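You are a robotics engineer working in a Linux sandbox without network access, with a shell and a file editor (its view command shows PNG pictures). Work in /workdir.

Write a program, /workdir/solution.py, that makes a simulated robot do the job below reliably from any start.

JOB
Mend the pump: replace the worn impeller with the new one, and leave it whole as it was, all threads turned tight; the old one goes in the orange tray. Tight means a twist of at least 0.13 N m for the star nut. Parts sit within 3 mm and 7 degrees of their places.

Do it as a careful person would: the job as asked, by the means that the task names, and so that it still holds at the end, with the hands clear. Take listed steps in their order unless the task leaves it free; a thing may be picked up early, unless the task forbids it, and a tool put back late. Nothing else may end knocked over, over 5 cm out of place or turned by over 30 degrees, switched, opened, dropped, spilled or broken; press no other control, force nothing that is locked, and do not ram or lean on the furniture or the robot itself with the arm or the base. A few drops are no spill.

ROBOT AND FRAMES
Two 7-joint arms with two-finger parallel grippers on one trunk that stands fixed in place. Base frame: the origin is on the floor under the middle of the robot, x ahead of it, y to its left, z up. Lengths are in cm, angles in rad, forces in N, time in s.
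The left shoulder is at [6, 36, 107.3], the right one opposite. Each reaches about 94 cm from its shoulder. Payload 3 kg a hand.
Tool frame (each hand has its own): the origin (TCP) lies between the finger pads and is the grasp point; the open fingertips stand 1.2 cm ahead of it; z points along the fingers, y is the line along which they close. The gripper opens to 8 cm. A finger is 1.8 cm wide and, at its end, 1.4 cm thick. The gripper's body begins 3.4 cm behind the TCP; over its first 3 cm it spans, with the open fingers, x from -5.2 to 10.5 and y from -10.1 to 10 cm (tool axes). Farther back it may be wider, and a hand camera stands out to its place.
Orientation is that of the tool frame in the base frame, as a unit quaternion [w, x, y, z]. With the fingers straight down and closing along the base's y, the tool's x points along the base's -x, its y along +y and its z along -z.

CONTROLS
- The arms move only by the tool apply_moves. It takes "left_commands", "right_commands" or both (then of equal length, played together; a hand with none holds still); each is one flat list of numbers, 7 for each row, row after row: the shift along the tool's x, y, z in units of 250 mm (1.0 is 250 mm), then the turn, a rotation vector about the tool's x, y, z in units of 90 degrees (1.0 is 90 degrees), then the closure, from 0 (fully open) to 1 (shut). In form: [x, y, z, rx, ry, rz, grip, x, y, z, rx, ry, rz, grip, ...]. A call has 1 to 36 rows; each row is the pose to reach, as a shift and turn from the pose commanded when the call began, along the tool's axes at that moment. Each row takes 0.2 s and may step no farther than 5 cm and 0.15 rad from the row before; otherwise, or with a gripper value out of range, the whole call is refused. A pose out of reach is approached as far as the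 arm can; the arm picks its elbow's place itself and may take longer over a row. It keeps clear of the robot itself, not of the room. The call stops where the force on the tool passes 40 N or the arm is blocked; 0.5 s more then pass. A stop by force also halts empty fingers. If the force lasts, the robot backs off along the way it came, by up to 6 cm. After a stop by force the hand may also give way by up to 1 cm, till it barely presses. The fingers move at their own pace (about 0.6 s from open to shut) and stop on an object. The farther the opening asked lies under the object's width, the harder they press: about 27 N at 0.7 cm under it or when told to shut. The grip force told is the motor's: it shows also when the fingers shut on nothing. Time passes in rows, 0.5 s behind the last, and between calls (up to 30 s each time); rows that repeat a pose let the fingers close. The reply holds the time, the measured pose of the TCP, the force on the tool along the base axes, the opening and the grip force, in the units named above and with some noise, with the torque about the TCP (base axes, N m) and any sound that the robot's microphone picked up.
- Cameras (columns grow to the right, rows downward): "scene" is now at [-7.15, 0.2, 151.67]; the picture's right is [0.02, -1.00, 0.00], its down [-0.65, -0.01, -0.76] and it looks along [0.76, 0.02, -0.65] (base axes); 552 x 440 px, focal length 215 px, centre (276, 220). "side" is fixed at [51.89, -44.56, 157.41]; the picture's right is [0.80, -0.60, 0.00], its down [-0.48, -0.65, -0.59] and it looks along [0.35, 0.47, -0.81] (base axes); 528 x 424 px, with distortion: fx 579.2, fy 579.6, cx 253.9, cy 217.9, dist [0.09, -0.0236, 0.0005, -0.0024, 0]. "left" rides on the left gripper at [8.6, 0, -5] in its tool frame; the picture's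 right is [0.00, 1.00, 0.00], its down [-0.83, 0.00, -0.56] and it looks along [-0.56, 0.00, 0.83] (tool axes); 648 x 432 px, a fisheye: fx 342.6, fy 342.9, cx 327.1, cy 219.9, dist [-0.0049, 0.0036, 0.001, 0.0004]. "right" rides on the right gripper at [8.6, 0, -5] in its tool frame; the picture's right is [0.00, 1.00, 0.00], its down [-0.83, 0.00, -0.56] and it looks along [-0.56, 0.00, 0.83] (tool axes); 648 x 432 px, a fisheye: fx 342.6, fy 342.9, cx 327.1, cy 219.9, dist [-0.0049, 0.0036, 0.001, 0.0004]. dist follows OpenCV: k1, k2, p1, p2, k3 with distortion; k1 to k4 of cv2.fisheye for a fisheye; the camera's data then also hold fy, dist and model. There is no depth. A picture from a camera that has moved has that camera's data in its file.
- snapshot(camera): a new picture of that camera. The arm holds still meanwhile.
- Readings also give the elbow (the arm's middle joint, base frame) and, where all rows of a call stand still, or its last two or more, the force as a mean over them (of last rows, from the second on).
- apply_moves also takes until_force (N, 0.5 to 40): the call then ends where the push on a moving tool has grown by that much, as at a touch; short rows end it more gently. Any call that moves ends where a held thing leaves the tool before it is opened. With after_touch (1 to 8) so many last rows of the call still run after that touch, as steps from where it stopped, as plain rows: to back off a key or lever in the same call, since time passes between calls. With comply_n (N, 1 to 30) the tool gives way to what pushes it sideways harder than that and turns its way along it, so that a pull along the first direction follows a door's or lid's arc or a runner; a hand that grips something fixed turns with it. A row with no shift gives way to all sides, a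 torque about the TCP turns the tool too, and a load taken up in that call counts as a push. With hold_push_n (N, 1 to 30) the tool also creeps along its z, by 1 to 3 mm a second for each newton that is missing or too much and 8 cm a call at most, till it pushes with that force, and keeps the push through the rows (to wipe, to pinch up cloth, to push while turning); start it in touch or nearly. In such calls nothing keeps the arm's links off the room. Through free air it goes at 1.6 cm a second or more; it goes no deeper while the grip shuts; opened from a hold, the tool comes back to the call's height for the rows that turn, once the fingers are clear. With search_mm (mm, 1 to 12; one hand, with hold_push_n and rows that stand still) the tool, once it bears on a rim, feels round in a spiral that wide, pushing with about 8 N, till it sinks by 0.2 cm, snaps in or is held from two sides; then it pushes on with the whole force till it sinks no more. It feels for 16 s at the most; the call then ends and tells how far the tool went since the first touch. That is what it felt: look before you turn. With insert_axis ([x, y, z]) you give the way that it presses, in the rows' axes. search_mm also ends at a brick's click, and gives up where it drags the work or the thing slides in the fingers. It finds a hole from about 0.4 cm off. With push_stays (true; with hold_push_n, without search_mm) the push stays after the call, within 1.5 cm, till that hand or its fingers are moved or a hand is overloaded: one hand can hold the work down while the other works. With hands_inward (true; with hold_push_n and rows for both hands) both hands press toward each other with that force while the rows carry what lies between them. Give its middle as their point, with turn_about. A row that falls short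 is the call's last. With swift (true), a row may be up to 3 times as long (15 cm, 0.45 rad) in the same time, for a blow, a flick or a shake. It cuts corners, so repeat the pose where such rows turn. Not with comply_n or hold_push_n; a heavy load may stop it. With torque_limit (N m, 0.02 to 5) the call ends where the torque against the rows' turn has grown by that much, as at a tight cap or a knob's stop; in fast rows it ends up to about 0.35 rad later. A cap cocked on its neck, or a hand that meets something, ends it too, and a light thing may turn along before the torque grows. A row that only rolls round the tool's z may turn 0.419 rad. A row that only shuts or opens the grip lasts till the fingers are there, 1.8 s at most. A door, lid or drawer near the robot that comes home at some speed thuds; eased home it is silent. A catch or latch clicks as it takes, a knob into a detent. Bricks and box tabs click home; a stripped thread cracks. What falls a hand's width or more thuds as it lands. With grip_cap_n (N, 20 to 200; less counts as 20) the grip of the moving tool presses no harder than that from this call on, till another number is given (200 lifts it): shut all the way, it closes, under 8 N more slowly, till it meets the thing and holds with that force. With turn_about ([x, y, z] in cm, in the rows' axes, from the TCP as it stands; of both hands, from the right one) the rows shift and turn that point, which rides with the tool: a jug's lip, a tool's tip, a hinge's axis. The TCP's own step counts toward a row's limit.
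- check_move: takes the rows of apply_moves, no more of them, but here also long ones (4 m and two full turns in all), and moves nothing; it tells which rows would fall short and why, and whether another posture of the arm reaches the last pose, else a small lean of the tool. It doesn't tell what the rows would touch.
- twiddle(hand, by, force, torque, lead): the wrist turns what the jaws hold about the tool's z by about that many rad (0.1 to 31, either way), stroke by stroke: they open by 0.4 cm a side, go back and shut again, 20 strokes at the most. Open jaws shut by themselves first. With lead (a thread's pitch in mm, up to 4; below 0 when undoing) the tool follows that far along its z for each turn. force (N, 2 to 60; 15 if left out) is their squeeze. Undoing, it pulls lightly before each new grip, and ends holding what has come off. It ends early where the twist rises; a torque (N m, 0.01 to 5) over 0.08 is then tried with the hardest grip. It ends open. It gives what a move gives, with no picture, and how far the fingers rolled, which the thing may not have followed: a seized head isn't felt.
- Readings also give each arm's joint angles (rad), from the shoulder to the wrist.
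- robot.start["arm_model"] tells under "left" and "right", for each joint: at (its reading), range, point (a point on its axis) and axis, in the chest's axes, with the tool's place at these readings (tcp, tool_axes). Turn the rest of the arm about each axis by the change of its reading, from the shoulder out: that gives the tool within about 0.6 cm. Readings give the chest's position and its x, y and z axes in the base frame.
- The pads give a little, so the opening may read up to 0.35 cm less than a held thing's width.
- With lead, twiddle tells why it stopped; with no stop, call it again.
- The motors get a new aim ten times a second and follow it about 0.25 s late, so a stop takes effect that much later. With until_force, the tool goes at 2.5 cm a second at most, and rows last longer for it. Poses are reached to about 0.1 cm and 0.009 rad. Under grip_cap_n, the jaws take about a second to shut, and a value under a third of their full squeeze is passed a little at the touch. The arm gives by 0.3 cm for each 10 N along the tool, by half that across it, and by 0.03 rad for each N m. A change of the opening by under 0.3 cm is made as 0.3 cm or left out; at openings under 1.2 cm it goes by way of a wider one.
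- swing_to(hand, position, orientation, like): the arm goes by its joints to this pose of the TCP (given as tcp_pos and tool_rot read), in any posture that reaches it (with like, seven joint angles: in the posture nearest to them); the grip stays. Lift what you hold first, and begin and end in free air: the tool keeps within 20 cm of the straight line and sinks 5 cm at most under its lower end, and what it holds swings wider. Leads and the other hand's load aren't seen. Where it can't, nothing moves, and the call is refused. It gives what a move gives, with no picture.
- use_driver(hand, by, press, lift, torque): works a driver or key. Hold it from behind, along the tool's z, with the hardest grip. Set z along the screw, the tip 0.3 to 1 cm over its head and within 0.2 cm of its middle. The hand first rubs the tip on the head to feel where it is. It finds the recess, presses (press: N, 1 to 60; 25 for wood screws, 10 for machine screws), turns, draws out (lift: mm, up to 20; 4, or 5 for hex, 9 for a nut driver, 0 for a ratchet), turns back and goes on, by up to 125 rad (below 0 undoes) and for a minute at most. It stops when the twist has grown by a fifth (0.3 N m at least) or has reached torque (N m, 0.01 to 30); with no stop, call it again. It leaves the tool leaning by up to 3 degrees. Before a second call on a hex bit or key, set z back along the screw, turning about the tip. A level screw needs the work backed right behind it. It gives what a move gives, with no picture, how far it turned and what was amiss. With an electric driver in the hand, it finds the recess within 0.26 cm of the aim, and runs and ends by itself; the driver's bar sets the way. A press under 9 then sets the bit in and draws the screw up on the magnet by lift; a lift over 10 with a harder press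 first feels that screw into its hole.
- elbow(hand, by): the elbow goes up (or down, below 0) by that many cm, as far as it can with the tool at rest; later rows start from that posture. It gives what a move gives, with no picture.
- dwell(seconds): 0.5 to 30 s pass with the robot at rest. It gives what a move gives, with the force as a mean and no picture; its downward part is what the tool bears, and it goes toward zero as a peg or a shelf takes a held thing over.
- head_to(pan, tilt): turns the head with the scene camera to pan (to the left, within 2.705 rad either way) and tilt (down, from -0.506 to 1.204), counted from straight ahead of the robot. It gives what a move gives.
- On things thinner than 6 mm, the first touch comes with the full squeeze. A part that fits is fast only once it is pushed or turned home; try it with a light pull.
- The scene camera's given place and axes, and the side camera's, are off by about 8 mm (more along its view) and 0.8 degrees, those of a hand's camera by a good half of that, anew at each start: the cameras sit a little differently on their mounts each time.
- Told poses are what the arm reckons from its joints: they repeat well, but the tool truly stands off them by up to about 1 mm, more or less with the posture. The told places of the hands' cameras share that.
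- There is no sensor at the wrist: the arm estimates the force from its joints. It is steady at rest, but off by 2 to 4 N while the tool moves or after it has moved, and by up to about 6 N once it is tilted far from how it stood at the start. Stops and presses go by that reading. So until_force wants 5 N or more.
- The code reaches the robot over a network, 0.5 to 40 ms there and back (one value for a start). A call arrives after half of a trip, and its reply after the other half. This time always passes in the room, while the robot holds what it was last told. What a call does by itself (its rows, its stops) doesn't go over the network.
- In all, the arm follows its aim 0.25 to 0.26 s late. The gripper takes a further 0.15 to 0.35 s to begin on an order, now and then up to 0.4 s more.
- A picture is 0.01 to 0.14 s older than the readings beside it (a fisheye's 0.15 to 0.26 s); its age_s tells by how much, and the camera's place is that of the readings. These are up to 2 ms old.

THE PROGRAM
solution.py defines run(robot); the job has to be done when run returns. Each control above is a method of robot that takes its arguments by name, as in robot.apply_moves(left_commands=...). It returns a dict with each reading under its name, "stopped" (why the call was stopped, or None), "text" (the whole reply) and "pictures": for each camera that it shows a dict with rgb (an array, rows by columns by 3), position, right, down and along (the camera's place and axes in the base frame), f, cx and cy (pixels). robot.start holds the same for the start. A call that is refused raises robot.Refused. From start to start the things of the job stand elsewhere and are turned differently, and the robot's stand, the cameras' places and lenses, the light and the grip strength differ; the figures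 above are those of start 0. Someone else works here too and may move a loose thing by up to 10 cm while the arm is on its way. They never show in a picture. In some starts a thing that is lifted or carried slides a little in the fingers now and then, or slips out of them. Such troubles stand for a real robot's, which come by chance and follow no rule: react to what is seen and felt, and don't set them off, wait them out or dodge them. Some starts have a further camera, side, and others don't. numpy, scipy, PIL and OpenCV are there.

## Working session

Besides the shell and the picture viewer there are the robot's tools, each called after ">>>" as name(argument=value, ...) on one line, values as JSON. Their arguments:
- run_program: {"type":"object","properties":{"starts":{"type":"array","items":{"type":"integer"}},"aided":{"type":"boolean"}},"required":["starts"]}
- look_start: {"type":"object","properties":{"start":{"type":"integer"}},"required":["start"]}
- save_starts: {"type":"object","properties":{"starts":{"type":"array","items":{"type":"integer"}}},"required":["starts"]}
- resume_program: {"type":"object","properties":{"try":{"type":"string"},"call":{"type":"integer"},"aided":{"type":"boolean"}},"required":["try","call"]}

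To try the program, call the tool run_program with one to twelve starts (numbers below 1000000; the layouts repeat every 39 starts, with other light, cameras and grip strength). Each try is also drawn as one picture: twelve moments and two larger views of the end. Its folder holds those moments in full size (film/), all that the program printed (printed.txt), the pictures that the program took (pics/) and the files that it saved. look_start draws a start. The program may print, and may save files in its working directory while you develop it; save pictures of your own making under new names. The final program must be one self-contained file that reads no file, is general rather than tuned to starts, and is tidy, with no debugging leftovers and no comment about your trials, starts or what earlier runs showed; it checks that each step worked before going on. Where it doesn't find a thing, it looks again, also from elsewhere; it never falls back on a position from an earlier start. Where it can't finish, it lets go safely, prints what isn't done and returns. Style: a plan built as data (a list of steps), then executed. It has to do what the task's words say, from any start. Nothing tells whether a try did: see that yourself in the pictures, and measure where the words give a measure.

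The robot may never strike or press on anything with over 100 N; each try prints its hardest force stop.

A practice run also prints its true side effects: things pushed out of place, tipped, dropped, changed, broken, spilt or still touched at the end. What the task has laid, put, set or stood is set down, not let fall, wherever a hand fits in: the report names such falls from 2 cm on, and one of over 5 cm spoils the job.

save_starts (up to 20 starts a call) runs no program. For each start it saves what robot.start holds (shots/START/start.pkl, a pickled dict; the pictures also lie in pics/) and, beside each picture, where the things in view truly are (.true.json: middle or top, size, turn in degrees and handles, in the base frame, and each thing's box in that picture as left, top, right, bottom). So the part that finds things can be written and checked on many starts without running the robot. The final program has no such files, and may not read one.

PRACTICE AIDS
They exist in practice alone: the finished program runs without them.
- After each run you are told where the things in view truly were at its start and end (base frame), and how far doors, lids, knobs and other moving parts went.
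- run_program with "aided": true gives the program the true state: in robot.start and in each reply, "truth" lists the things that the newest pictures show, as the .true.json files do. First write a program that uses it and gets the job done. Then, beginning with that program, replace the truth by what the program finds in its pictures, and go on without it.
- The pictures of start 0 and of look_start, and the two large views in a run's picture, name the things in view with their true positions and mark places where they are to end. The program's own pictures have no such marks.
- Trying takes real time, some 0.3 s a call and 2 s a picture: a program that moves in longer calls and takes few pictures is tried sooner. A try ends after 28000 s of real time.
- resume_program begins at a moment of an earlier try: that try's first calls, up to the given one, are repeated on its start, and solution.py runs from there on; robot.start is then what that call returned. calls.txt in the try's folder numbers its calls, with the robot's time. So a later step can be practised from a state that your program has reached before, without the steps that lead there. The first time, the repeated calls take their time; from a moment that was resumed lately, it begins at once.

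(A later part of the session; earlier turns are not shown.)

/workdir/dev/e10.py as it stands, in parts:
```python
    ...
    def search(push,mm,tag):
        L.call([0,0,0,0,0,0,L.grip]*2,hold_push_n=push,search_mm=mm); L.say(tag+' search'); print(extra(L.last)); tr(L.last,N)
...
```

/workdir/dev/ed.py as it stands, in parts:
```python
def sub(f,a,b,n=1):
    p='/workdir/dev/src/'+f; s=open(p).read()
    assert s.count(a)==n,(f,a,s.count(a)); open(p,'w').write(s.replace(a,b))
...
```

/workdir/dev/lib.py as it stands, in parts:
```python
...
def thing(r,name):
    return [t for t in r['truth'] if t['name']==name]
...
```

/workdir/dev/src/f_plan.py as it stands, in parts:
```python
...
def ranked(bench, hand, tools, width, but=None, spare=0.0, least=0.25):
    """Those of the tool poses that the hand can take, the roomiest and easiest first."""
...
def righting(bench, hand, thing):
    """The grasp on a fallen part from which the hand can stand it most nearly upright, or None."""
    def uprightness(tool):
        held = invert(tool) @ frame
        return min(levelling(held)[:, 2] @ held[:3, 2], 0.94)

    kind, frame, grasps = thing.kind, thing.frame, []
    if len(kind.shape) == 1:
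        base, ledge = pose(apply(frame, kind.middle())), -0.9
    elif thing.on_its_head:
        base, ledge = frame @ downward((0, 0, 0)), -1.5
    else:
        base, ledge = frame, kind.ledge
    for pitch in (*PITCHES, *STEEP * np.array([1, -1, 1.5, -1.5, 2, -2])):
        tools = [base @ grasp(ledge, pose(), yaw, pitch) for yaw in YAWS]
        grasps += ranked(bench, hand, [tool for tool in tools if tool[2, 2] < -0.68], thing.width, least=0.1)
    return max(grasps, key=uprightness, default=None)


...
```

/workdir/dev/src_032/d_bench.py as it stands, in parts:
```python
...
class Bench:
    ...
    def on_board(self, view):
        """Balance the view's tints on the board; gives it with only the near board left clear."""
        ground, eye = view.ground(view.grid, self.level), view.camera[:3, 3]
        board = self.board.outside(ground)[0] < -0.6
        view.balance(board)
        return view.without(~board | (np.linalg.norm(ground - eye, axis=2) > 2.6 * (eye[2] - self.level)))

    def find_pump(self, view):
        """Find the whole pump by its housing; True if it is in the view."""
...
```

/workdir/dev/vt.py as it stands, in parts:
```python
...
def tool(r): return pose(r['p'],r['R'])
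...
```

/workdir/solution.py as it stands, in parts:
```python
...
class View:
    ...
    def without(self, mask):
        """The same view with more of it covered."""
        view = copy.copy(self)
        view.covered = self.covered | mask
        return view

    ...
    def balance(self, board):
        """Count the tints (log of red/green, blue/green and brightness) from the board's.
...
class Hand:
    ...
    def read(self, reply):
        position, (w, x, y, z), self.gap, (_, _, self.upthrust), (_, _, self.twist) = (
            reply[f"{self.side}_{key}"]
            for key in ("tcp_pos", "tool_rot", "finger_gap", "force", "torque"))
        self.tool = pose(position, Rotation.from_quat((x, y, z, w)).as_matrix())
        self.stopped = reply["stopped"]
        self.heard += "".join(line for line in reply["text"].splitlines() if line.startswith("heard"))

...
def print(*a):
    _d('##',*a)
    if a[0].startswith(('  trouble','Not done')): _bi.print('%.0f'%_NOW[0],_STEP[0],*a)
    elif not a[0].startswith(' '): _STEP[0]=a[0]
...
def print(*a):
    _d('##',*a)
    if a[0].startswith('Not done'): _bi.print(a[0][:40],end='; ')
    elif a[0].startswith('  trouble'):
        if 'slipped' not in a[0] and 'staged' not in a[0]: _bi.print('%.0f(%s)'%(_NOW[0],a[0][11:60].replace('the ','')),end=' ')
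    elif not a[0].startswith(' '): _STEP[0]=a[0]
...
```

```bash
cd /workdir; awk '/HUNT housing/{c=22} c-->0' runs/033_start25/debug.txt | grep -v "pic \|fit \|things" | cut -c1-150; echo; awk '/HUNT housing/{c=22} c-->0' runs/032_start25/debug.txt | grep -v "pic \|fit \|things" | cut -c1-150 | head -19
```

```text
  569.8 HUNT housing 146f/146@78 [80.22, 22.5, 78.39] [{'name': 'pump housing', 'centre': [80.2, 22.7, 77.7], 'size': [8.2, 10.6, 4.7], 'yaw': 103.0, 
  603.6   208 l n16 [78.41, 22.29, 83.9] yaw -116 lean 16 gap 7.46 F [1.1, -0.2, 0.2]  
  604.3   209 l n1 [78.41, 22.29, 83.9] yaw -116 lean 16 gap 7.46 F [1.0, -0.2, 0.1]  
  606.6   211 l n3 [78.39, 22.24, 83.77] yaw -116 lean 16 gap 7.46 F [0.7, -0.1, 0.1]  
  608.8   212 l n8 [79.4, 21.86, 80.08] yaw -116 lean 16 gap 7.46 F [-0.9, -1.2, 0.0] {'until_force': 8} 
  609.9   213 l n3 [79.42, 21.81, 79.94] yaw -116 lean 16 gap 7.46 F [-0.8, -1.1, -0.1]  
  611.7   214 l n1 [79.43, 21.82, 79.95] yaw -116 lean 16 gap 6.44 F [-0.7, -1.3, -0.1]  
  613.0   215 l n4 [79.42, 21.87, 80.91] yaw -116 lean 16 gap 6.44 F [-0.4, -0.5, -2.2] {'until_force': 14} 
  615.9   216 l n12 [79.36, 21.77, 84.42] yaw -116 lean 16 gap 6.44 F [0.0, -1.1, -2.5] {'until_force': 14} 
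  617.2   217 l n4 [79.4, 21.73, 85.93] yaw -116 lean 16 gap 5.44 F [-0.3, -1.1, -1.4]  stopped in row 4 (left hand): the held thing left the tool; th
  617.2 ##   trouble: the housing has slipped out of the fingers
  618.3   218 l n1 [79.41, 21.73, 85.93] yaw -116 lean 16 gap 5.92 F [-0.2, -0.9, -1.4]  
  623.1   219 l n20 [78.99, 19.7, 91.55] yaw 19 lean 5 gap 8.0 F [0.9, -0.7, 0.8]  
  626.0   220 l n12 [78.87, 18.8, 94.1] yaw 79 lean 0 gap 8.0 F [-0.4, -0.3, -0.4]  
  626.7   221 l n1 [78.87, 18.8, 94.1] yaw 79 lean 0 gap 8.0 F [-0.4, -0.3, -0.5]  
  630.8   223 l n17 [76.43, 22.26, 94.1] yaw -11 lean 0 gap 8.0 F [0.9, -2.4, 0.3]  
  634.9   225 l n17 [80.03, 24.71, 94.03] yaw -101 lean 0 gap 8.0 F [-0.7, -0.9, 0.8]  
  661.9 HUNT housing 180f/180@77 [81.88, 22.09, 78.08] [{'name': 'pump housing', 'centre': [81.5, 22.0, 77.4], 'size': [8.2, 10.6, 4.7], 'yaw': 101.0,
  695.1   239 l n18 [81.9, 22.16, 84.05] yaw -109 lean 27 gap 7.5 F [-2.3, 0.1, 2.0]  
  695.8   240 l n1 [81.9, 22.17, 84.04] yaw -109 lean 27 gap 7.5 F [-2.3, 0.1, 1.9]  
  697.8   242 l n3 [81.89, 22.07, 84.04] yaw -109 lean 27 gap 7.5 F [-1.8, 0.2, 2.2]  
  700.1   243 l n9 [81.87, 22.06, 79.98] yaw -109 lean 27 gap 7.5 F [-2.8, -0.5, 1.9] {'until_force': 8} 
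  701.3   244 l n3 [81.92, 22.11, 80.03] yaw -109 lean 27 gap 7.5 F [-2.8, -0.8, 1.3]  
  702.9   245 l n1 [81.91, 22.11, 80.02] yaw -109 lean 27 gap 6.44 F [-2.9, -1.0, 1.2]  
  704.2   246 l n4 [81.88, 22.09, 81.01] yaw -109 lean 27 gap 6.44 F [-2.2, -0.6, -0.2] {'until_force': 14} 
  707.1   247 l n12 [81.9, 22.08, 84.45] yaw -109 lean 27 gap 6.44 F [-1.5, 0.0, -1.1] {'until_force': 14} 
  708.4   248 l n4 [81.88, 22.07, 85.88] yaw -109 lean 27 gap 6.44 F [-1.4, 0.6, -1.2]  
  713.0   249 l n19 [75.88, 31.64, 83.69] yaw -70 lean 45 gap 6.44 F [4.6, -0.3, 0.0]  
  714.7   251 l n3 [75.97, 31.74, 83.46] yaw -70 lean 45 gap 6.44 F [3.3, -0.5, 0.5]  
  716.2   252 l n5 [75.99, 31.65, 81.01] yaw -70 lean 45 gap 6.44 F [3.1, -1.3, 1.4] {'until_force': 6} 
  718.1   253 l n10 [75.97, 31.66, 80.52] yaw -70 lean 45 gap 6.44 F [3.8, -0.6, 2.2] {'until_force': 6} stopped in row 7 (left hand): the force on th
  719.0   254 l n1 [75.96, 31.66, 80.51] yaw -70 lean 45 gap 7.56 F [3.9, -0.8, 2.1]  
  720.4   255 l n4 [75.98, 31.72, 84.5] yaw -70 lean 45 gap 7.56 F [4.0, -1.2, 0.1]  
  724.9   256 l n20 [75.93, 29.5, 91.38] yaw 42 lean 13 gap 8.0 F [-1.0, -0.5, 1.1]  
  763.9 HUNT housing 146f/146@78 [73.13, 36.01, 78.41] [{'name': 'pump housing', 'centre': [73.0, 36.1, 77.7], 'size': [8.2, 10.6, 4.7], 'yaw': 148.0,
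  797.2   276 l n14 [73.96, 34.27, 83.9] yaw -122 lean 23 gap 7.5 F [0.0, -0.2, 1.7]  
  798.0   277 l n1 [73.96, 34.27, 83.91] yaw -122 lean 23 gap 7.5 F [0.0, -0.2, 1.9]  
  800.2   279 l n3 [74.05, 34.37, 83.79] yaw -121 lean 23 gap 7.5 F [-0.3, -0.7, 1.4]  
  802.3   280 l n8 [73.06, 34.96, 80.03] yaw -122 lean 22 gap 7.5 F [-0.9, -1.0, 3.3] {'until_force': 8} 
  803.4   281 l n3 [73.06, 34.95, 80.06] yaw -122 lean 22 gap 7.5 F [-0.8, -1.0, 3.4]  
  805.0   282 l n1 [73.0, 34.89, 80.03] yaw -122 lean 22 gap 6.48 F [-0.9, -0.4, 2.2]  
  806.3   283 l n4 [72.96, 34.9, 81.08] yaw -122 lean 22 gap 6.48 F [-0.1, 0.4, 0.3] {'until_force': 14} 
  809.2   284 l n12 [73.06, 34.9, 84.38] yaw -122 lean 22 gap 6.48 F [-0.1, -0.8, -0.7] {'until_force': 14} 
  810.5   285 l n4 [72.99, 34.91, 85.83] yaw -122 lean 22 gap 6.48 F [-0.5, -0.3, 0.5]  
  815.2   286 l n20 [75.96, 31.59, 83.93] yaw -70 lean 45 gap 6.48 F [3.3, -2.5, 0.3]  
  816.9   288 l n3 [75.96, 31.56, 83.75] yaw -70 lean 45 gap 6.48 F [3.0, -2.1, 0.9]  
  818.4   289 l n5 [76.04, 31.56, 81.23] yaw -70 lean 45 gap 6.48 F [2.7, -1.2, 1.6] {'until_force': 6} 
  820.4   290 l n10 [76.08, 31.52, 80.7] yaw -70 lean 45 gap 6.48 F [2.7, -0.7, 2.9] {'until_force': 6} stopped in row 7 (left hand): the force on the
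  821.5   291 l n1 [76.08, 31.52, 80.69] yaw -70 lean 45 gap 7.48 F [2.6, -0.8, 2.4]  
  822.8   292 l n4 [76.07, 31.54, 84.68] yaw -70 lean 45 gap 7.48 F [2.8, -1.1, 0.6]  
  827.3   293 l n20 [75.84, 29.31, 91.42] yaw 42 lean 13 gap 7.98 F [-0.3, 1.0, 1.3]  
  866.2 HUNT housing 90f/90@80 [75.34, 33.35, 80.91] [{'name': 'pump housing', 'centre': [75.2, 34.0, 80.4], 'size': [8.2, 10.6, 4.7], 'yaw': -160.0, 

 1039.4 HUNT housing 146f/146@78 [78.32, 25.14, 78.43] [{'name': 'pump housing', 'centre': [78.2, 25.0, 77.7], 'size': [8.2, 10.6, 4.7], 'yaw': 72.0, 
 1071.6   397 l n8 [77.5, 25.91, 84.12] yaw 162 lean 22 gap 7.48 F [-1.1, -0.2, 1.8]  
 1072.3   398 l n1 [77.5, 25.9, 84.12] yaw 162 lean 22 gap 7.48 F [-1.0, -0.3, 1.9]  
 1075.0   400 l n3 [77.61, 25.91, 84.03] yaw 162 lean 22 gap 7.48 F [-1.3, -0.1, 2.3]  
 1077.1   401 l n8 [77.51, 25.83, 80.0] yaw 163 lean 23 gap 7.48 F [-0.9, 0.3, 2.5] {'until_force': 8} 
 1078.2   402 l n3 [77.5, 25.92, 80.1] yaw 162 lean 22 gap 7.48 F [-0.4, 0.1, 1.6]  
 1079.8   403 l n1 [77.49, 25.92, 80.09] yaw 162 lean 22 gap 6.48 F [-0.3, 0.2, 1.3]  
 1081.2   404 l n4 [77.52, 25.95, 81.08] yaw 162 lean 22 gap 6.48 F [0.3, -0.3, -0.9] {'until_force': 14} 
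 1084.1   405 l n12 [77.52, 25.9, 84.47] yaw 162 lean 22 gap 6.48 F [-0.8, -0.8, 0.3] {'until_force': 14} 
 1085.4   406 l n4 [77.51, 25.87, 85.96] yaw 162 lean 22 gap 6.48 F [-1.7, 0.0, -0.3]  
 1090.3   407 l n20 [76.31, 32.16, 84.43] yaw -106 lean 30 gap 6.48 F [1.9, -1.9, -0.5]  
 1092.8   408 l n10 [75.9, 34.53, 83.9] yaw -70 lean 45 gap 6.48 F [3.3, -1.8, 0.3]  
 1094.6   410 l n3 [76.01, 34.51, 83.89] yaw -70 lean 45 gap 6.48 F [3.0, -1.9, 0.6]  
 1096.1   411 l n5 [75.96, 34.47, 81.43] yaw -70 lean 45 gap 6.48 F [3.3, -1.2, 0.7] {'until_force': 6} 
 1098.2   412 l n11 [76.02, 34.39, 80.85] yaw -70 lean 45 gap 6.48 F [3.5, -0.6, 1.4] {'until_force': 6} stopped in row 8 (left hand): the force on th
 1099.1   413 l n1 [75.98, 34.48, 80.86] yaw -70 lean 45 gap 7.48 F [3.2, -1.4, 1.1]  
 1100.4   414 l n4 [75.97, 34.44, 84.9] yaw -70 lean 45 gap 7.48 F [3.6, -1.9, -1.3]  
 1144.0 HUNT housing 90f/90@80 [75.25, 36.35, 80.91] [{'name': 'pump housing', 'centre': [75.1, 37.0, 80.4], 'size': [8.2, 10.6, 4.7], 'yaw': -160.0, 
 1178.5   435 l n20 [74.5, 38.76, 87.42] yaw -75 lean 43 gap 3.8 F [-2.3, 0.5, 1.8]  
```

```bash
cd /workdir; python3 - <<'E'
import re,glob
for f in sorted(glob.glob('dev/src/*.py')):
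    s=open(f).read().strip('\n')
    open(f,'w').write(s+('\n' if f.endswith('g_job.py') else '\n\n\n'))
E
dev/build.sh clean; python3 - <<'E'
import ast,re
s=open('/workdir/solution.py').read(); t=ast.parse(s)
print('long',[(i+1,len(l)) for i,l in enumerate(s.split('\n')) if len(l)>104], '3 blanks', len(re.findall(r'\n\n\n\n',s)))
names=set()
for n in ast.walk(t):
    if isinstance(n,(ast.FunctionDef,ast.ClassDef)): names.add(n.name)
    if isinstance(n,(ast.Import,ast.ImportFrom)): names|={a.asname or a.name for a in n.names}
for n in t.body:
    if isinstance(n,ast.Assign):
        for x in ast.walk(n.targets[0]):
            if isinstance(x,ast.Name): names.add(x.id)
print('unused',[n for n in names if len(re.findall(r'\b'+re.escape(n)+r'\b',s))<2])
print([l for l in s.split('\n') if re.search(r'open\(|truth|pickle|debug|trial|start \d',l)])
print([l.strip() for l in s.split('\n') if 'print(' in l])
E
cp -r dev/src dev/src_034; cp solution.py dev/solution_034_clean.py
```

```text
1740 solution.py
long [(758, 106), (1139, 109)] 3 blanks 0
unused []
[]
['print(f"  it bears a twist of {twist:.2f} N m")', 'print(f"  trouble: {trouble}")', 'print(title)', 'print("Not done:", "; ".join(title for title, *_ in PLAN[index:]))']
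```

```bash
cd /workdir; sed -n '758p;1139p' solution.py; python3 - <<'E'
exec(open('/workdir/dev/ed.py').read())
sub('d_bench.py','''        view.balance(board)
        return view.without(~board | (np.linalg.norm(ground - eye, axis=2) > 2.6 * (eye[2] - self.level)))
''','''        view.balance(board)
        far = np.linalg.norm(ground - eye, axis=2) > 2.6 * (eye[2] - self.level)
        return view.without(~board | far)
''')
sub('f_plan.py','''        grasps += ranked(bench, hand, [tool for tool in tools if tool[2, 2] < -0.68], thing.width, least=0.1)
''','''        from_above = [tool for tool in tools if tool[2, 2] < -0.68]
        grasps += ranked(bench, hand, from_above, thing.width, least=0.1)
''')
E
dev/build.sh clean; OMP_NUM_THREADS=1 python3 dev/t46.py 4 20; rm -r dev/src_034; cp -r dev/src dev/src_034; cp solution.py dev/solution_034_clean.py; tail -5 solution.py
```

```text
        return view.without(~board | (np.linalg.norm(ground - eye, axis=2) > 2.6 * (eye[2] - self.level)))
        grasps += ranked(bench, hand, [tool for tool in tools if tool[2, 2] < -0.68], thing.width, least=0.1)
1742 solution.py
4 worn 130 76.4 [0.6, 27.2, 24.1] l pitch 18 side 7 z 0.6 -> -45 tilt 68 z 2.02 low -0.00 0s; r pitch 18 side -9 z 0.6 -> -45 tilt 68 z 2.01 low 0.00 0s; 
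20 hous 90 80.4 [1.0] l pitch 45 side -0 z 0.9 -> -45 tilt 0 z 4.43 low 0.00 0s; r None 
                break
        else:
            print("Not done:", "; ".join(title for title, *_ in PLAN[index:]))
            break
    attempt(robot, job.withdraw)
```

>>> run_program(starts=[244,245,246,247,248,249,250,251,252,253,254,255], aided=false)

```text
start 244: the program ran to its end; ended at 1127 s after 481 calls; force stops 0; side effects: none; picture: runs/034_start244/film.png
truly, at the start (base frame, cm): new impeller middle [63.1, 4.9, 76.1], turned 41.0 degrees; pump housing middle [76.5, 11.0, 82.0], turned -90.0 degrees; star nut middle [81.2, 11.0, 83.1], turned -90.0 degrees; star nut middle [74.6, 14.4, 83.1], turned -90.0 degrees; star nut middle [74.6, 7.5, 83.1], turned -90.0 degrees; pump scrap top [83.1, -3.4, 75.5], turned 141.0 degrees; drain pump motor middle [77.1, 11.0, 79.2], turned -90.0 degrees; orange tray middle [83.1, -3.4, 76.3], turned 141.0 degrees; pump job board middle [74.5, 11.0, 75.5], turned -90.0 degrees
truly, at the end (base frame, cm): new impeller middle [77.1, 10.9, 80.7], turned 68.0 degrees; pump housing middle [76.6, 10.9, 82.0], turned -91.0 degrees; impeller keeper middle [77.1, 10.9, 82.4], turned -91.0 degrees; star nut middle [81.3, 10.9, 83.1], turned -56.0 degrees; star nut middle [74.7, 14.4, 83.1], turned -58.0 degrees; star nut middle [74.6, 7.5, 83.1], turned 46.0 degrees; worn impeller middle [81.4, -2.1, 76.5], turned -112.0 degrees; pump scrap top [83.2, -3.5, 75.5], turned 141.0 degrees
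find the job board
find the pump
feel the board's height
find the loose things
take off star nut 1
take off star nut 2
take off star nut 3
take off the housing
pull off the keeper
put the worn impeller in the tray
put on the new impeller
press on the keeper
put on the housing
screw on star nut 1
  it bears a twist of 0.44 N m
screw on star nut 2
  it bears a twist of 0.43 N m
screw on star nut 3
  it bears a twist of 0.40 N m
go over star nut 1 again
  it bears a twist of 0.41 N m
go over star nut 2 again
  it bears a twist of 0.39 N m
go over star nut 3 again
  it bears a twist of 0.58 N m
check the work

start 245: the program ran to its end; ended at 1201 s after 524 calls; force stops 0; side effects: none; picture: runs/034_start245/film.png
truly, at the start (base frame, cm): new impeller middle [73.4, 17.1, 76.1], turned 110.0 degrees; pump housing middle [76.5, 6.0, 82.0], turned -90.0 degrees; star nut middle [81.2, 6.0, 83.1], turned -90.0 degrees; star nut middle [74.6, 9.4, 83.1], turned -90.0 degrees; star nut middle [74.6, 2.5, 83.1], turned -90.0 degrees; pump scrap top [81.5, -13.5, 75.5], turned -90.0 degrees; orange tray middle [81.5, -13.5, 76.3], turned -90.0 degrees; drain pump motor middle [77.1, 6.0, 79.2], turned -90.0 degrees; pump job board middle [74.5, 6.0, 75.5], turned -90.0 degrees
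truly, at the end (base frame, cm): new impeller middle [77.0, 5.9, 80.7], turned 114.0 degrees; pump housing middle [76.5, 5.9, 82.0], turned -91.0 degrees; impeller keeper middle [77.0, 5.9, 82.4], turned -93.0 degrees; star nut middle [74.6, 9.4, 83.1], turned -91.0 degrees; star nut middle [81.2, 5.9, 83.1], turned -92.0 degrees; star nut middle [74.5, 2.5, 83.1], turned 57.0 degrees; worn impeller middle [79.9, -11.2, 76.5], turned 179.0 degrees; pump scrap top [81.5, -13.6, 75.5], turned -90.0 degrees
find the job board
find the pump
feel the board's height
find the loose things
take off star nut 1
take off star nut 2
take off star nut 3
take off the housing
pull off the keeper
put the worn impeller in the tray
put on the new impeller
press on the keeper
put on the housing
screw on star nut 1
  it bears a twist of 0.30 N m
screw on star nut 2
  it bears a twist of 0.28 N m
screw on star nut 3
  it bears a twist of 0.32 N m
go over star nut 1 again
  it bears a twist of 0.38 N m
go over star nut 2 again
  it bears a twist of 0.24 N m
go over star nut 3 again
  it bears a twist of 0.24 N m
check the work

start 246: the program ran to its end; ended at 1242 s after 549 calls; force stops 1, the hardest at 40 N; side effects: none; picture: runs/034_start246/film.png
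truly, at the start (base frame, cm): new impeller middle [71.5, -1.2, 76.1], turned 100.0 degrees; pump housing middle [81.5, 11.0, 82.0], turned -90.0 degrees; impeller keeper middle [82.0, 11.0, 82.4], turned -90.0 degrees; star nut middle [86.2, 11.0, 83.1], turned -90.0 degrees; star nut middle [79.6, 14.4, 83.1], turned -90.0 degrees; star nut middle [79.6, 7.5, 83.1], turned -90.0 degrees; pump scrap top [87.1, -4.4, 75.5], turned 10.0 degrees
truly, at the end (base frame, cm): new impeller middle [82.0, 11.0, 80.7], turned 129.0 degrees; pump housing middle [81.6, 10.9, 82.0], turned -91.0 degrees; impeller keeper middle [82.0, 10.9, 82.4], turned -93.0 degrees; star nut middle [86.2, 10.9, 83.1], turned 150.0 degrees; star nut middle [79.7, 14.4, 83.1], turned -73.0 degrees; star nut middle [79.6, 7.5, 83.1], turned 62.0 degrees; worn impeller middle [84.4, -3.5, 76.5], turned -179.0 degrees; pump scrap top [87.1, -4.4, 75.5], turned 10.0 degrees
find the job board
find the pump
feel the board's height
find the loose things
take off star nut 1
take off star nut 2
take off star nut 3
take off the housing
pull off the keeper
put the worn impeller in the tray
put on the new impeller
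press on the keeper
put on the housing
screw on star nut 1
  it bears a twist of 0.54 N m
screw on star nut 2
  it bears a twist of 0.38 N m
screw on star nut 3
  it bears a twist of 0.35 N m
go over star nut 1 again
  it bears a twist of 0.40 N m
go over star nut 2 again
  it bears a twist of 0.51 N m
go over star nut 3 again
  it bears a twist of 0.38 N m
check the work

start 247: the program ran to its end; ended at 1202 s after 518 calls; force stops 0; side effects: none; picture: runs/034_start247/film.png
truly, at the start (base frame, cm): new impeller middle [63.1, -4.2, 76.1], turned -36.0 degrees; pump housing middle [76.5, 11.0, 82.0], turned -90.0 degrees; impeller keeper middle [77.0, 11.0, 82.4], turned -90.0 degrees; star nut middle [81.2, 11.0, 83.1], turned -90.0 degrees; star nut middle [74.6, 14.4, 83.1], turned -90.0 degrees; star nut middle [74.6, 7.5, 83.1], turned -90.0 degrees; pump scrap top [80.8, -1.5, 75.5], turned -65.0 degrees; drain pump motor middle [77.1, 11.0, 79.2], turned -90.0 degrees; pump job board middle [74.5, 11.0, 75.5], turned -90.0 degrees
truly, at the end (base frame, cm): new impeller middle [77.0, 11.0, 80.7], turned -2.0 degrees; pump housing middle [76.6, 11.0, 82.0], turned -90.0 degrees; impeller keeper middle [77.0, 11.0, 82.4], turned -95.0 degrees; star nut middle [81.2, 11.0, 83.1], turned -71.0 degrees; star nut middle [74.7, 14.5, 83.1], turned -66.0 degrees; star nut middle [74.6, 7.6, 83.1], turned 71.0 degrees; worn impeller middle [80.2, 0.5, 76.5], turned -120.0 degrees; pump scrap top [80.8, -1.5, 75.5], turned -65.0 degrees
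find the job board
find the pump
feel the board's height
find the loose things
take off star nut 1
take off star nut 2
take off star nut 3
take off the housing
pull off the keeper
  trouble: the keeper has slipped out of the fingers
put the worn impeller in the tray
put on the new impeller
press on the keeper
put on the housing
screw on star nut 1
  it bears a twist of 0.41 N m
screw on star nut 2
  it bears a twist of 0.38 N m
screw on star nut 3
  it bears a twist of 0.40 N m
go over star nut 1 again
  it bears a twist of 0.35 N m
go over star nut 2 again
  it bears a twist of 0.32 N m
go over star nut 3 again
  it bears a twist of 0.62 N m
check the work

start 248: the program ran to its end; ended at 1181 s after 524 calls; force stops 0; side effects: none; picture: runs/034_start248/film.png
truly, at the start (base frame, cm): new impeller middle [63.4, 1.3, 76.1], turned 70.0 degrees; pump housing middle [76.5, 6.0, 82.0], turned -90.0 degrees; star nut middle [81.2, 6.0, 83.1], turned -90.0 degrees; star nut middle [74.6, 9.4, 83.1], turned -90.0 degrees; star nut middle [74.6, 2.6, 83.1], turned -90.0 degrees; pump scrap top [81.5, -13.5, 75.5], turned -90.0 degrees; orange tray middle [81.5, -13.5, 76.3], turned -90.0 degrees; drain pump motor middle [77.1, 6.0, 79.2], turned -90.0 degrees; pump job board middle [74.5, 6.0, 75.5], turned -90.0 degrees
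truly, at the end (base frame, cm): new impeller middle [77.1, 6.0, 80.7], turned 102.0 degrees; pump housing middle [76.6, 6.0, 82.0], turned -90.0 degrees; impeller keeper middle [77.0, 6.0, 82.4], turned -103.0 degrees; star nut middle [81.2, 6.0, 83.1], turned -51.0 degrees; star nut middle [74.7, 9.5, 83.1], turned -51.0 degrees; star nut middle [74.6, 2.6, 83.1], turned 65.0 degrees; worn impeller middle [80.0, -11.0, 76.5], turned 161.0 degrees; pump scrap top [81.5, -13.5, 75.5], turned -90.0 degrees
find the job board
find the pump
feel the board's height
find the loose things
take off star nut 1
take off star nut 2
take off star nut 3
take off the housing
pull off the keeper
put the worn impeller in the tray
put on the new impeller
press on the keeper
put on the housing
screw on star nut 1
  it bears a twist of 0.39 N m
screw on star nut 2
  it bears a twist of 0.35 N m
screw on star nut 3
  it bears a twist of 0.26 N m
go over star nut 1 again
  it bears a twist of 0.48 N m
go over star nut 2 again
  it bears a twist of 0.33 N m
go over star nut 3 again
  it bears a twist of 0.26 N m
check the work

start 249: the program ran to its end; ended at 1164 s after 500 calls; force stops 0; side effects: none; picture: runs/034_start249/film.png
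truly, at the start (base frame, cm): new impeller middle [66.6, 5.1, 76.1], turned -13.0 degrees; pump housing middle [76.5, 16.0, 82.0], turned -90.0 degrees; impeller keeper middle [77.0, 16.0, 82.4], turned -90.0 degrees; star nut middle [81.2, 16.0, 83.1], turned -90.0 degrees; star nut middle [74.6, 19.4, 83.1], turned -90.0 degrees; star nut middle [74.6, 12.6, 83.1], turned -90.0 degrees; pump scrap top [80.6, 1.1, 75.5], turned 97.0 degrees; orange tray middle [80.6, 1.1, 76.3], turned 97.0 degrees; drain pump motor middle [77.1, 16.0, 79.2], turned -90.0 degrees; pump job board middle [74.5, 16.0, 75.5], turned -90.0 degrees
truly, at the end (base frame, cm): new impeller middle [77.0, 16.0, 80.7], turned 7.0 degrees; pump housing middle [76.5, 16.0, 82.0], turned -91.0 degrees; impeller keeper middle [77.0, 16.0, 82.4], turned -87.0 degrees; star nut middle [81.2, 16.0, 83.1], turned -50.0 degrees; star nut middle [74.6, 19.5, 83.1], turned -57.0 degrees; star nut middle [74.5, 12.6, 83.1], turned 48.0 degrees; worn impeller middle [80.5, 1.1, 76.5], turned -111.0 degrees; pump scrap top [80.6, 1.1, 75.5], turned 97.0 degrees
find the job board
find the pump
feel the board's height
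find the loose things
take off star nut 1
take off star nut 2
take off star nut 3
take off the housing
pull off the keeper
put the worn impeller in the tray
put on the new impeller
press on the keeper
put on the housing
screw on star nut 1
  it bears a twist of 0.51 N m
screw on star nut 2
  it bears a twist of 0.31 N m
screw on star nut 3
  it bears a twist of 0.29 N m
go over star nut 1 again
  it bears a twist of 0.32 N m
go over star nut 2 again
  it bears a twist of 0.43 N m
go over star nut 3 again
  it bears a twist of 0.35 N m
check the work

start 250: the program ran to its end; ended at 1234 s after 602 calls; force stops 0; side effects: none; picture: runs/034_start250/film.png
truly, at the start (base frame, cm): new impeller middle [76.4, 3.0, 76.1], turned 86.0 degrees; pump housing middle [76.5, 11.0, 82.0], turned -90.0 degrees; star nut middle [81.2, 11.0, 83.1], turned -90.0 degrees; star nut middle [74.6, 14.4, 83.1], turned -90.0 degrees; star nut middle [74.6, 7.5, 83.1], turned -90.0 degrees; pump scrap top [81.5, -8.5, 75.5], turned -90.0 degrees; drain pump motor middle [77.1, 11.0, 79.2], turned -90.0 degrees; pump job board middle [74.5, 11.0, 75.5], turned -90.0 degrees; orange tray middle [81.5, -8.5, 76.3], turned -90.0 degrees
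truly, at the end (base frame, cm): new impeller middle [77.0, 11.0, 80.7], turned 147.0 degrees; pump housing middle [76.5, 11.0, 82.0], turned -91.0 degrees; impeller keeper middle [77.0, 11.0, 82.4], turned -94.0 degrees; star nut middle [81.2, 10.9, 83.1], turned -37.0 degrees; star nut middle [74.6, 14.4, 83.1], turned -60.0 degrees; star nut middle [74.5, 7.6, 83.1], turned 62.0 degrees; worn impeller middle [80.3, -6.2, 76.5], turned -131.0 degrees; pump scrap top [81.5, -8.5, 75.5], turned -90.0 degrees
find the job board
find the pump
feel the board's height
find the loose things
take off star nut 1
take off star nut 2
take off star nut 3
take off the housing
pull off the keeper
put the worn impeller in the tray
put on the new impeller
press on the keeper
put on the housing
  trouble: the housing is not as it should be
screw on star nut 1
  it bears a twist of 0.33 N m
screw on star nut 2
  it bears a twist of 0.36 N m
screw on star nut 3
  it bears a twist of 0.36 N m
go over star nut 1 again
  it bears a twist of 0.32 N m
go over star nut 2 again
  it bears a twist of 0.51 N m
go over star nut 3 again
  it bears a twist of 0.43 N m
check the work

start 251: the program ran to its end; ended at 1321 s after 617 calls; force stops 0; side effects: none; picture: runs/034_start251/film.png
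truly, at the start (base frame, cm): new impeller middle [69.7, -8.3, 76.1], turned -131.0 degrees; pump housing middle [81.5, 11.0, 82.0], turned -90.0 degrees; impeller keeper middle [82.0, 11.0, 82.4], turned -90.0 degrees; star nut middle [86.2, 11.0, 83.1], turned -90.0 degrees; star nut middle [79.6, 14.4, 83.1], turned -90.0 degrees; star nut middle [79.6, 7.5, 83.1], turned -90.0 degrees; pump scrap top [87.7, 0.6, 75.5], turned -3.0 degrees; drain pump motor middle [82.1, 11.0, 79.2], turned -90.0 degrees; pump job board middle [79.5, 11.0, 75.5], turned -90.0 degrees
truly, at the end (base frame, cm): new impeller middle [82.0, 10.9, 80.7], turned -97.0 degrees; pump housing middle [81.5, 11.0, 82.0], turned -91.0 degrees; impeller keeper middle [82.0, 11.0, 82.4], turned -42.0 degrees; star nut middle [86.2, 10.9, 83.1], turned 89.0 degrees; star nut middle [79.6, 14.4, 83.1], turned -85.0 degrees; star nut middle [79.5, 7.6, 83.1], turned 60.0 degrees; worn impeller middle [85.2, -0.6, 76.5], turned -51.0 degrees; pump scrap top [87.7, 0.6, 75.5], turned -3.0 degrees
find the job board
find the pump
feel the board's height
find the loose things
take off star nut 1
take off star nut 2
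take off star nut 3
take off the housing
pull off the keeper
put the worn impeller in the tray
put on the new impeller
press on the keeper
  trouble: the keeper is not as it should be
put on the housing
screw on star nut 1
  it bears a twist of 0.37 N m
screw on star nut 2
  it bears a twist of 0.38 N m
screw on star nut 3
  trouble: the nut has not gone down
  it bears a twist of 0.50 N m
go over star nut 1 again
  it bears a twist of 0.33 N m
go over star nut 2 again
  it bears a twist of 0.40 N m
go over star nut 3 again
  it bears a twist of 0.40 N m
check the work

start 252: the program ran to its end; ended at 1254 s after 538 calls; force stops 0; side effects: none; picture: runs/034_start252/film.png
truly, at the start (base frame, cm): new impeller middle [71.6, -18.8, 76.1], turned -134.0 degrees; pump housing middle [76.5, 1.0, 82.0], turned -90.0 degrees; star nut middle [81.2, 1.0, 83.1], turned -90.0 degrees; star nut middle [74.6, 4.4, 83.1], turned -90.0 degrees; star nut middle [74.6, -2.5, 83.1], turned -90.0 degrees; pump scrap top [83.0, -14.0, 75.5], turned 132.0 degrees; drain pump motor middle [77.1, 1.0, 79.2], turned -90.0 degrees; pump job board middle [74.5, 1.0, 75.5], turned -90.0 degrees; orange tray middle [83.0, -14.0, 76.3], turned 132.0 degrees
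truly, at the end (base frame, cm): new impeller middle [77.1, 0.9, 80.7], turned -156.0 degrees; pump housing middle [76.6, 0.9, 82.0], turned -90.0 degrees; impeller keeper middle [77.0, 0.9, 82.4], turned -66.0 degrees; star nut middle [81.2, 0.8, 83.1], turned 47.0 degrees; star nut middle [74.7, 4.4, 83.1], turned -86.0 degrees; star nut middle [74.6, -2.5, 83.1], turned 61.0 degrees; worn impeller middle [83.2, -13.9, 76.5], turned -82.0 degrees; pump scrap top [83.0, -14.1, 75.5], turned 132.0 degrees
find the job board
find the pump
feel the board's height
find the loose things
take off star nut 1
take off star nut 2
take off star nut 3
take off the housing
pull off the keeper
put the worn impeller in the tray
put on the new impeller
press on the keeper
put on the housing
  trouble: the housing is not as it should be
screw on star nut 1
  it bears a twist of 0.36 N m
screw on star nut 2
  it bears a twist of 0.22 N m
screw on star nut 3
  it bears a twist of 0.33 N m
go over star nut 1 again
  it bears a twist of 0.26 N m
go over star nut 2 again
  it bears a twist of 0.33 N m
go over star nut 3 again
  it bears a twist of 0.29 N m
check the work

start 253: the program ran to its end; ended at 1256 s after 533 calls; force stops 0; side effects: none; picture: runs/034_start253/film.png
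truly, at the start (base frame, cm): new impeller middle [67.5, -8.1, 76.1], turned -4.0 degrees; pump housing middle [76.5, 11.0, 82.0], turned -90.0 degrees; star nut middle [81.2, 11.0, 83.1], turned -90.0 degrees; star nut middle [74.6, 14.4, 83.1], turned -90.0 degrees; star nut middle [74.6, 7.5, 83.1], turned -90.0 degrees; pump scrap top [80.6, -1.5, 75.5], turned 177.0 degrees; drain pump motor middle [77.1, 11.0, 79.2], turned -90.0 degrees; pump job board middle [74.5, 11.0, 75.5], turned -90.0 degrees
truly, at the end (base frame, cm): new impeller middle [77.1, 10.9, 80.7], turned 26.0 degrees; pump housing middle [76.6, 10.9, 82.0], turned -91.0 degrees; impeller keeper middle [77.1, 10.9, 82.4], turned -100.0 degrees; star nut middle [81.3, 10.9, 83.1], turned -75.0 degrees; star nut middle [74.7, 14.4, 83.1], turned -79.0 degrees; star nut middle [74.6, 7.5, 83.1], turned 43.0 degrees; worn impeller middle [78.3, -1.4, 76.5], turned -111.0 degrees; pump scrap top [80.7, -1.6, 75.5], turned 177.0 degrees
find the job board
find the pump
feel the board's height
find the loose things
take off star nut 1
take off star nut 2
take off star nut 3
take off the housing
pull off the keeper
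put the worn impeller in the tray
put on the new impeller
press on the keeper
put on the housing
  trouble: the housing is not as it should be
screw on star nut 1
  it bears a twist of 0.45 N m
screw on star nut 2
  it bears a twist of 0.42 N m
screw on star nut 3
  it bears a twist of 0.34 N m
go over star nut 1 again
  it bears a twist of 0.48 N m
go over star nut 2 again
  it bears a twist of 0.45 N m
go over star nut 3 again
  it bears a twist of 0.38 N m
check the work

start 254: the program ran to its end; ended at 1138 s after 484 calls; force stops 1, the hardest at 40 N; side effects: none; picture: runs/034_start254/film.png
truly, at the start (base frame, cm): new impeller middle [69.6, -8.5, 76.1], turned -20.0 degrees; pump housing middle [76.5, 11.0, 82.0], turned -90.0 degrees; star nut middle [81.2, 11.0, 83.1], turned -90.0 degrees; star nut middle [74.6, 14.4, 83.1], turned -90.0 degrees; star nut middle [74.6, 7.5, 83.1], turned -90.0 degrees; pump scrap top [82.1, -4.8, 75.5], turned -112.0 degrees; drain pump motor middle [77.1, 11.0, 79.2], turned -90.0 degrees; pump job board middle [74.5, 11.0, 75.5], turned -90.0 degrees; orange tray middle [82.1, -4.8, 76.3], turned -112.0 degrees
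truly, at the end (base frame, cm): new impeller middle [77.1, 10.9, 80.7], turned 9.0 degrees; pump housing middle [76.7, 11.0, 82.0], turned -90.0 degrees; impeller keeper middle [77.1, 10.9, 82.4], turned -98.0 degrees; star nut middle [81.3, 10.9, 83.1], turned -91.0 degrees; star nut middle [74.7, 14.4, 83.1], turned -50.0 degrees; star nut middle [74.6, 7.5, 83.1], turned 48.0 degrees; worn impeller middle [80.9, -4.4, 76.5], turned -119.0 degrees; pump scrap top [82.2, -4.8, 75.5], turned -112.0 degrees
find the job board
find the pump
feel the board's height
find the loose things
take off star nut 1
take off star nut 2
take off star nut 3
take off the housing
pull off the keeper
put the worn impeller in the tray
put on the new impeller
press on the keeper
put on the housing
screw on star nut 1
  it bears a twist of 0.30 N m
screw on star nut 2
  it bears a twist of 0.26 N m
screw on star nut 3
  it bears a twist of 0.34 N m
go over star nut 1 again
  it bears a twist of 0.33 N m
go over star nut 2 again
  it bears a twist of 0.29 N m
go over star nut 3 again
  it bears a twist of 0.42 N m
check the work

start 255: the program ran to its end; ended at 1183 s after 500 calls; force stops 0; side effects: none; picture: runs/034_start255/film.png
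truly, at the start (base frame, cm): new impeller middle [63.5, -7.9, 76.1], turned -101.0 degrees; pump housing middle [76.5, 1.0, 82.0], turned -90.0 degrees; star nut middle [81.2, 1.0, 83.1], turned -90.0 degrees; star nut middle [74.6, 4.4, 83.1], turned -90.0 degrees; star nut middle [74.6, -2.4, 83.1], turned -90.0 degrees; pump scrap top [80.6, -12.6, 75.5], turned 39.0 degrees; orange tray middle [80.6, -12.6, 76.3], turned 39.0 degrees; drain pump motor middle [77.1, 1.0, 79.2], turned -90.0 degrees; pump job board middle [74.5, 1.0, 75.5], turned -90.0 degrees
truly, at the end (base frame, cm): new impeller middle [76.9, 0.9, 80.7], turned -72.0 degrees; pump housing middle [76.4, 0.9, 82.0], turned -91.0 degrees; impeller keeper middle [76.9, 0.9, 82.4], turned -92.0 degrees; star nut middle [81.1, 0.9, 83.1], turned -100.0 degrees; star nut middle [74.6, 4.4, 83.1], turned -89.0 degrees; star nut middle [74.5, -2.5, 83.1], turned 59.0 degrees; worn impeller middle [79.8, -11.6, 76.5], turned -62.0 degrees; pump scrap top [80.5, -12.7, 75.5], turned 39.0 degrees
find the job board
find the pump
feel the board's height
find the loose things
take off star nut 1
take off star nut 2
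take off star nut 3
take off the housing
pull off the keeper
put the worn impeller in the tray
put on the new impeller
press on the keeper
put on the housing
screw on star nut 1
  it bears a twist of 0.45 N m
screw on star nut 2
  it bears a twist of 0.39 N m
screw on star nut 3
  it bears a twist of 0.40 N m
go over star nut 1 again
  it bears a twist of 0.34 N m
go over star nut 2 again
  it bears a twist of 0.42 N m
go over star nut 3 again
  it bears a twist of 0.46 N m
check the work
```

```bash
cd /workdir; ls runs/034_start246 runs/034_start246/film | head -40; head -3 runs/034_start246/calls.txt | cut -c1-300; for s in 246 254; do echo == $s; grep -n -i "passed\|40 N\|force on the tool" runs/034_start$s/calls.txt | grep -v "as much as was asked" | cut -c1-330 | head -5; done; grep -l "housing is not as it should be" runs/02[4-8]_start*/printed.txt runs/02[4-8]_start*/debug.txt 2>/dev/null
```

```text
runs/034_start246:
calls.txt
film
film.png
pics
printed.txt
solution.py

runs/034_start246/film:
00_0s.png
01_37s.png
02_81s.png
03_142s.png
04_211s.png
05_313s.png
06_392s.png
07_541s.png
08_749s.png
09_929s.png
10_1085s.png
11_1242s.png
1 2.5 s apply_moves
2 5.7 s apply_moves
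3 5.7 s snapshot
== 246
== 254
runs/028_start233/printed.txt
runs/028_start233/debug.txt
```

View /workdir/runs/034_start246/film.png

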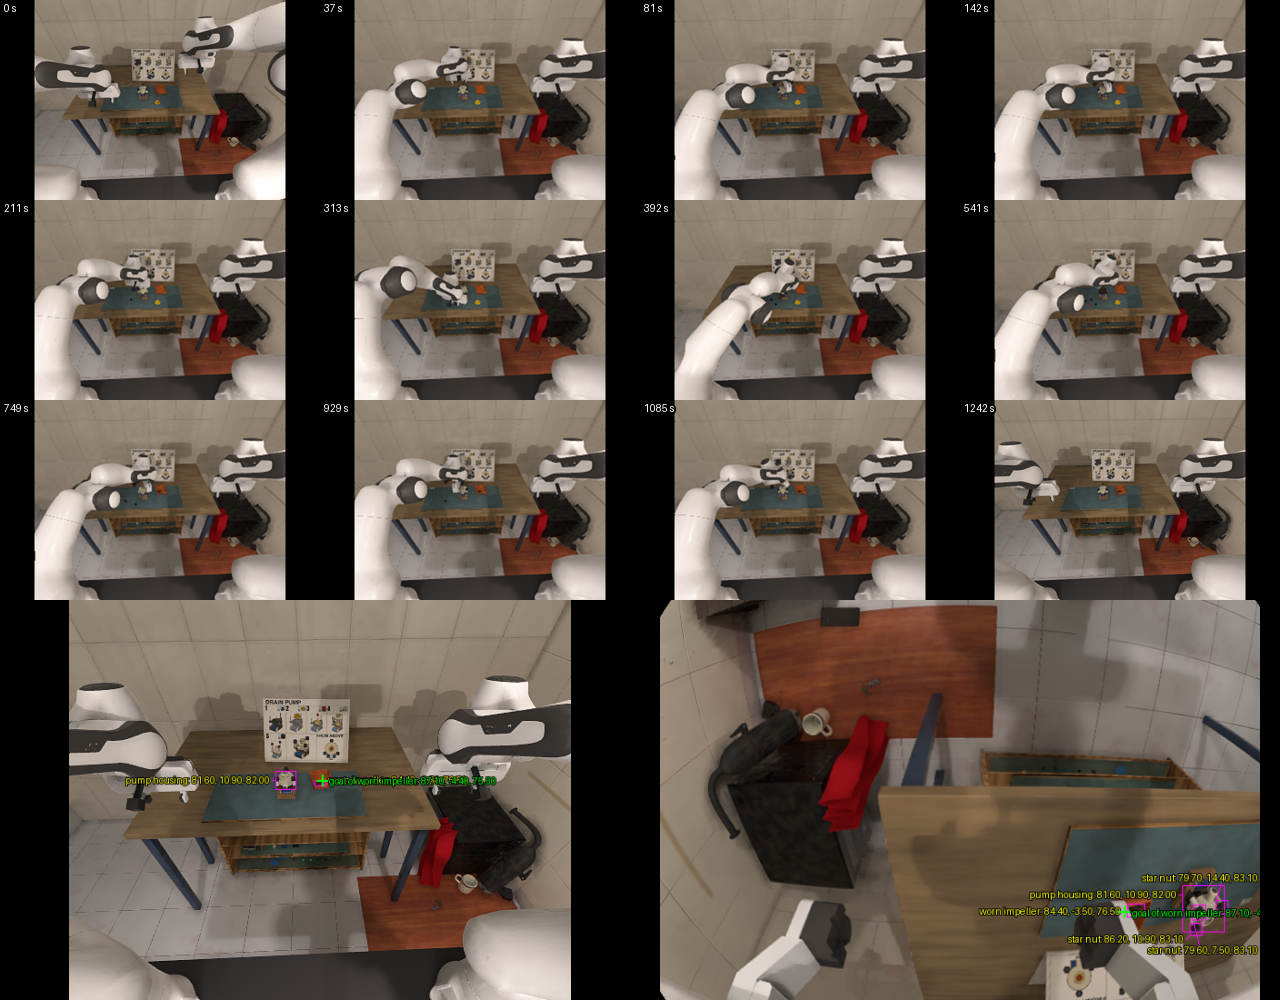

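```bash
cd /workdir; python3 - <<'E'
import cv2,glob,numpy as np
ims=[]
for s in range(244,256):
    f=sorted(glob.glob(f'runs/034_start{s}/pics/*left*.png'))[-1]
    im=cv2.imread(f); im=cv2.resize(im,None,fx=0.72,fy=0.72,interpolation=cv2.INTER_AREA)
    cv2.putText(im,str(s),(6,22),0,0.7,(0,255,255),2); ims.append(im)
cv2.imwrite('dev/v.png',np.vstack([np.hstack(ims[i:i+3]) for i in range(0,12,3)]))
E
grep -h "stopped" runs/02[4-8]_start*/debug.txt runs/03[0-3]_start*/debug.txt | grep -v "as much as was asked\|torque\|left the tool" | cut -c1-260 | head; awk '{print $NF}' runs/034_start246/calls.txt | sort | uniq -c; grep -B6 "housing is not as it should be" runs/028_start233/debug.txt | cut -c1-200
```

```text
  581.4   244 l n2 [76.88, 20.97, 83.5] yaw -10 lean 1 gap 1.3 F [0.5, -1.1, 0.6] {'hold_push_n': 6, 'search_mm': 2} stopped in row 2 (left hand): it sank and bears again, or is held from two sides; the commanded pose is now the measured one
  581.4        9] | right_elbow: [-0.79, -37.8, 139.2] | left joints allow a turn about the tool's z of: [4.014, -2.269] | the left tool went since the first touch: [-0.13, 0.03, 0.01] | chest position: [-0.0, -0.0, 107.33] | chest axes: [[1.0, 0.0, 0.0], [0.0
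  589.7   244 l n2 [81.97, 20.96, 83.36] yaw -10 lean 0 gap 1.3 F [-2.2, 0.4, 4.9] {'hold_push_n': 6, 'search_mm': 2} stopped in row 2 (left hand): it sank and bears again, or is held from two sides; the commanded pose is now the measured one
  589.7        _elbow: [-0.78, -37.41, 139.19] | left joints allow a turn about the tool's z of: [3.84, -2.269] | the left tool went since the first touch: [0.01, -0.03, -0.34] | chest position: [0.01, 0.01, 107.31] | chest axes: [[1.0, 0.0, 0.0001], [0.0, 1.0
  783.2   332 l n2 [74.37, 14.4, 84.36] yaw -30 lean 1 gap 2.02 F [3.1, 0.6, 0.0] {'hold_push_n': 6, 'search_mm': 2} stopped in row 2 (left hand): it sank and bears again, or is held from two sides; the commanded pose is now the measured one
  783.2        w: [-0.8, -38.3, 139.19] | left joints allow a turn about the tool's z of: [3.84, -2.618] | the left tool went since the first touch: [-0.31, 0.09, -0.21] | chest position: [0.0, 0.03, 107.31] | chest axes: [[1.0, 0.0, -0.0001], [0.0, 1.0, -0.00
  595.1   243 l n2 [76.72, 10.91, 83.35] yaw -20 lean 1 gap 1.29 F [1.5, -0.4, 0.0] {'hold_push_n': 6, 'search_mm': 2} stopped in row 2 (left hand): it sank and bears again, or is held from two sides; the commanded pose is now the measured one
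  595.1        t_elbow: [-0.79, -36.69, 139.2] | left joints allow a turn about the tool's z of: [4.014, -2.269] | the left tool went since the first touch: [-0.11, 0.1, -0.34] | chest position: [-0.01, 0.0, 107.29] | chest axes: [[1.0, 0.0001, 0.0], [-0.0001,
  664.7   279 l n2 [74.52, 7.45, 84.3] yaw -100 lean 0 gap 1.94 F [-1.7, 1.7, 2.1] {'hold_push_n': 6, 'search_mm': 2} stopped in row 2 (left hand): it sank and bears again, or is held from two sides; the commanded pose is now the measured one
  664.7        _elbow: [-0.79, -36.69, 139.2] | left joints allow a turn about the tool's z of: [2.618, -3.665] | the left tool went since the first touch: [-0.02, 0.04, -0.26] | chest position: [-0.02, 0.0, 107.29] | chest axes: [[1.0, 0.0, 0.0001], [0.0, 1.0
    488 apply_moves
     61 snapshot
  621.2   251 l n10 [69.69, 42.68, 83.22] yaw -0 lean 0 gap 3.81 F [1.1, -1.0, 0.7]  
  621.9   252 l n1 [69.69, 42.67, 83.21] yaw -0 lean 0 gap 3.81 F [1.1, -0.9, 0.8]  
  621.9 pic 253
  621.9     things oran(82,1) worn(80,1) star(74,37) star(70,32) star(76,32)
  621.9     fit <genexpr> [-0.091, -0.201, 0.0, -0.078] [0.9]
  621.9     fit <genexpr> [-0.091, -0.201, 0.0, -0.078] [0.9]
  621.9 ##   trouble: the housing is not as it should be
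```

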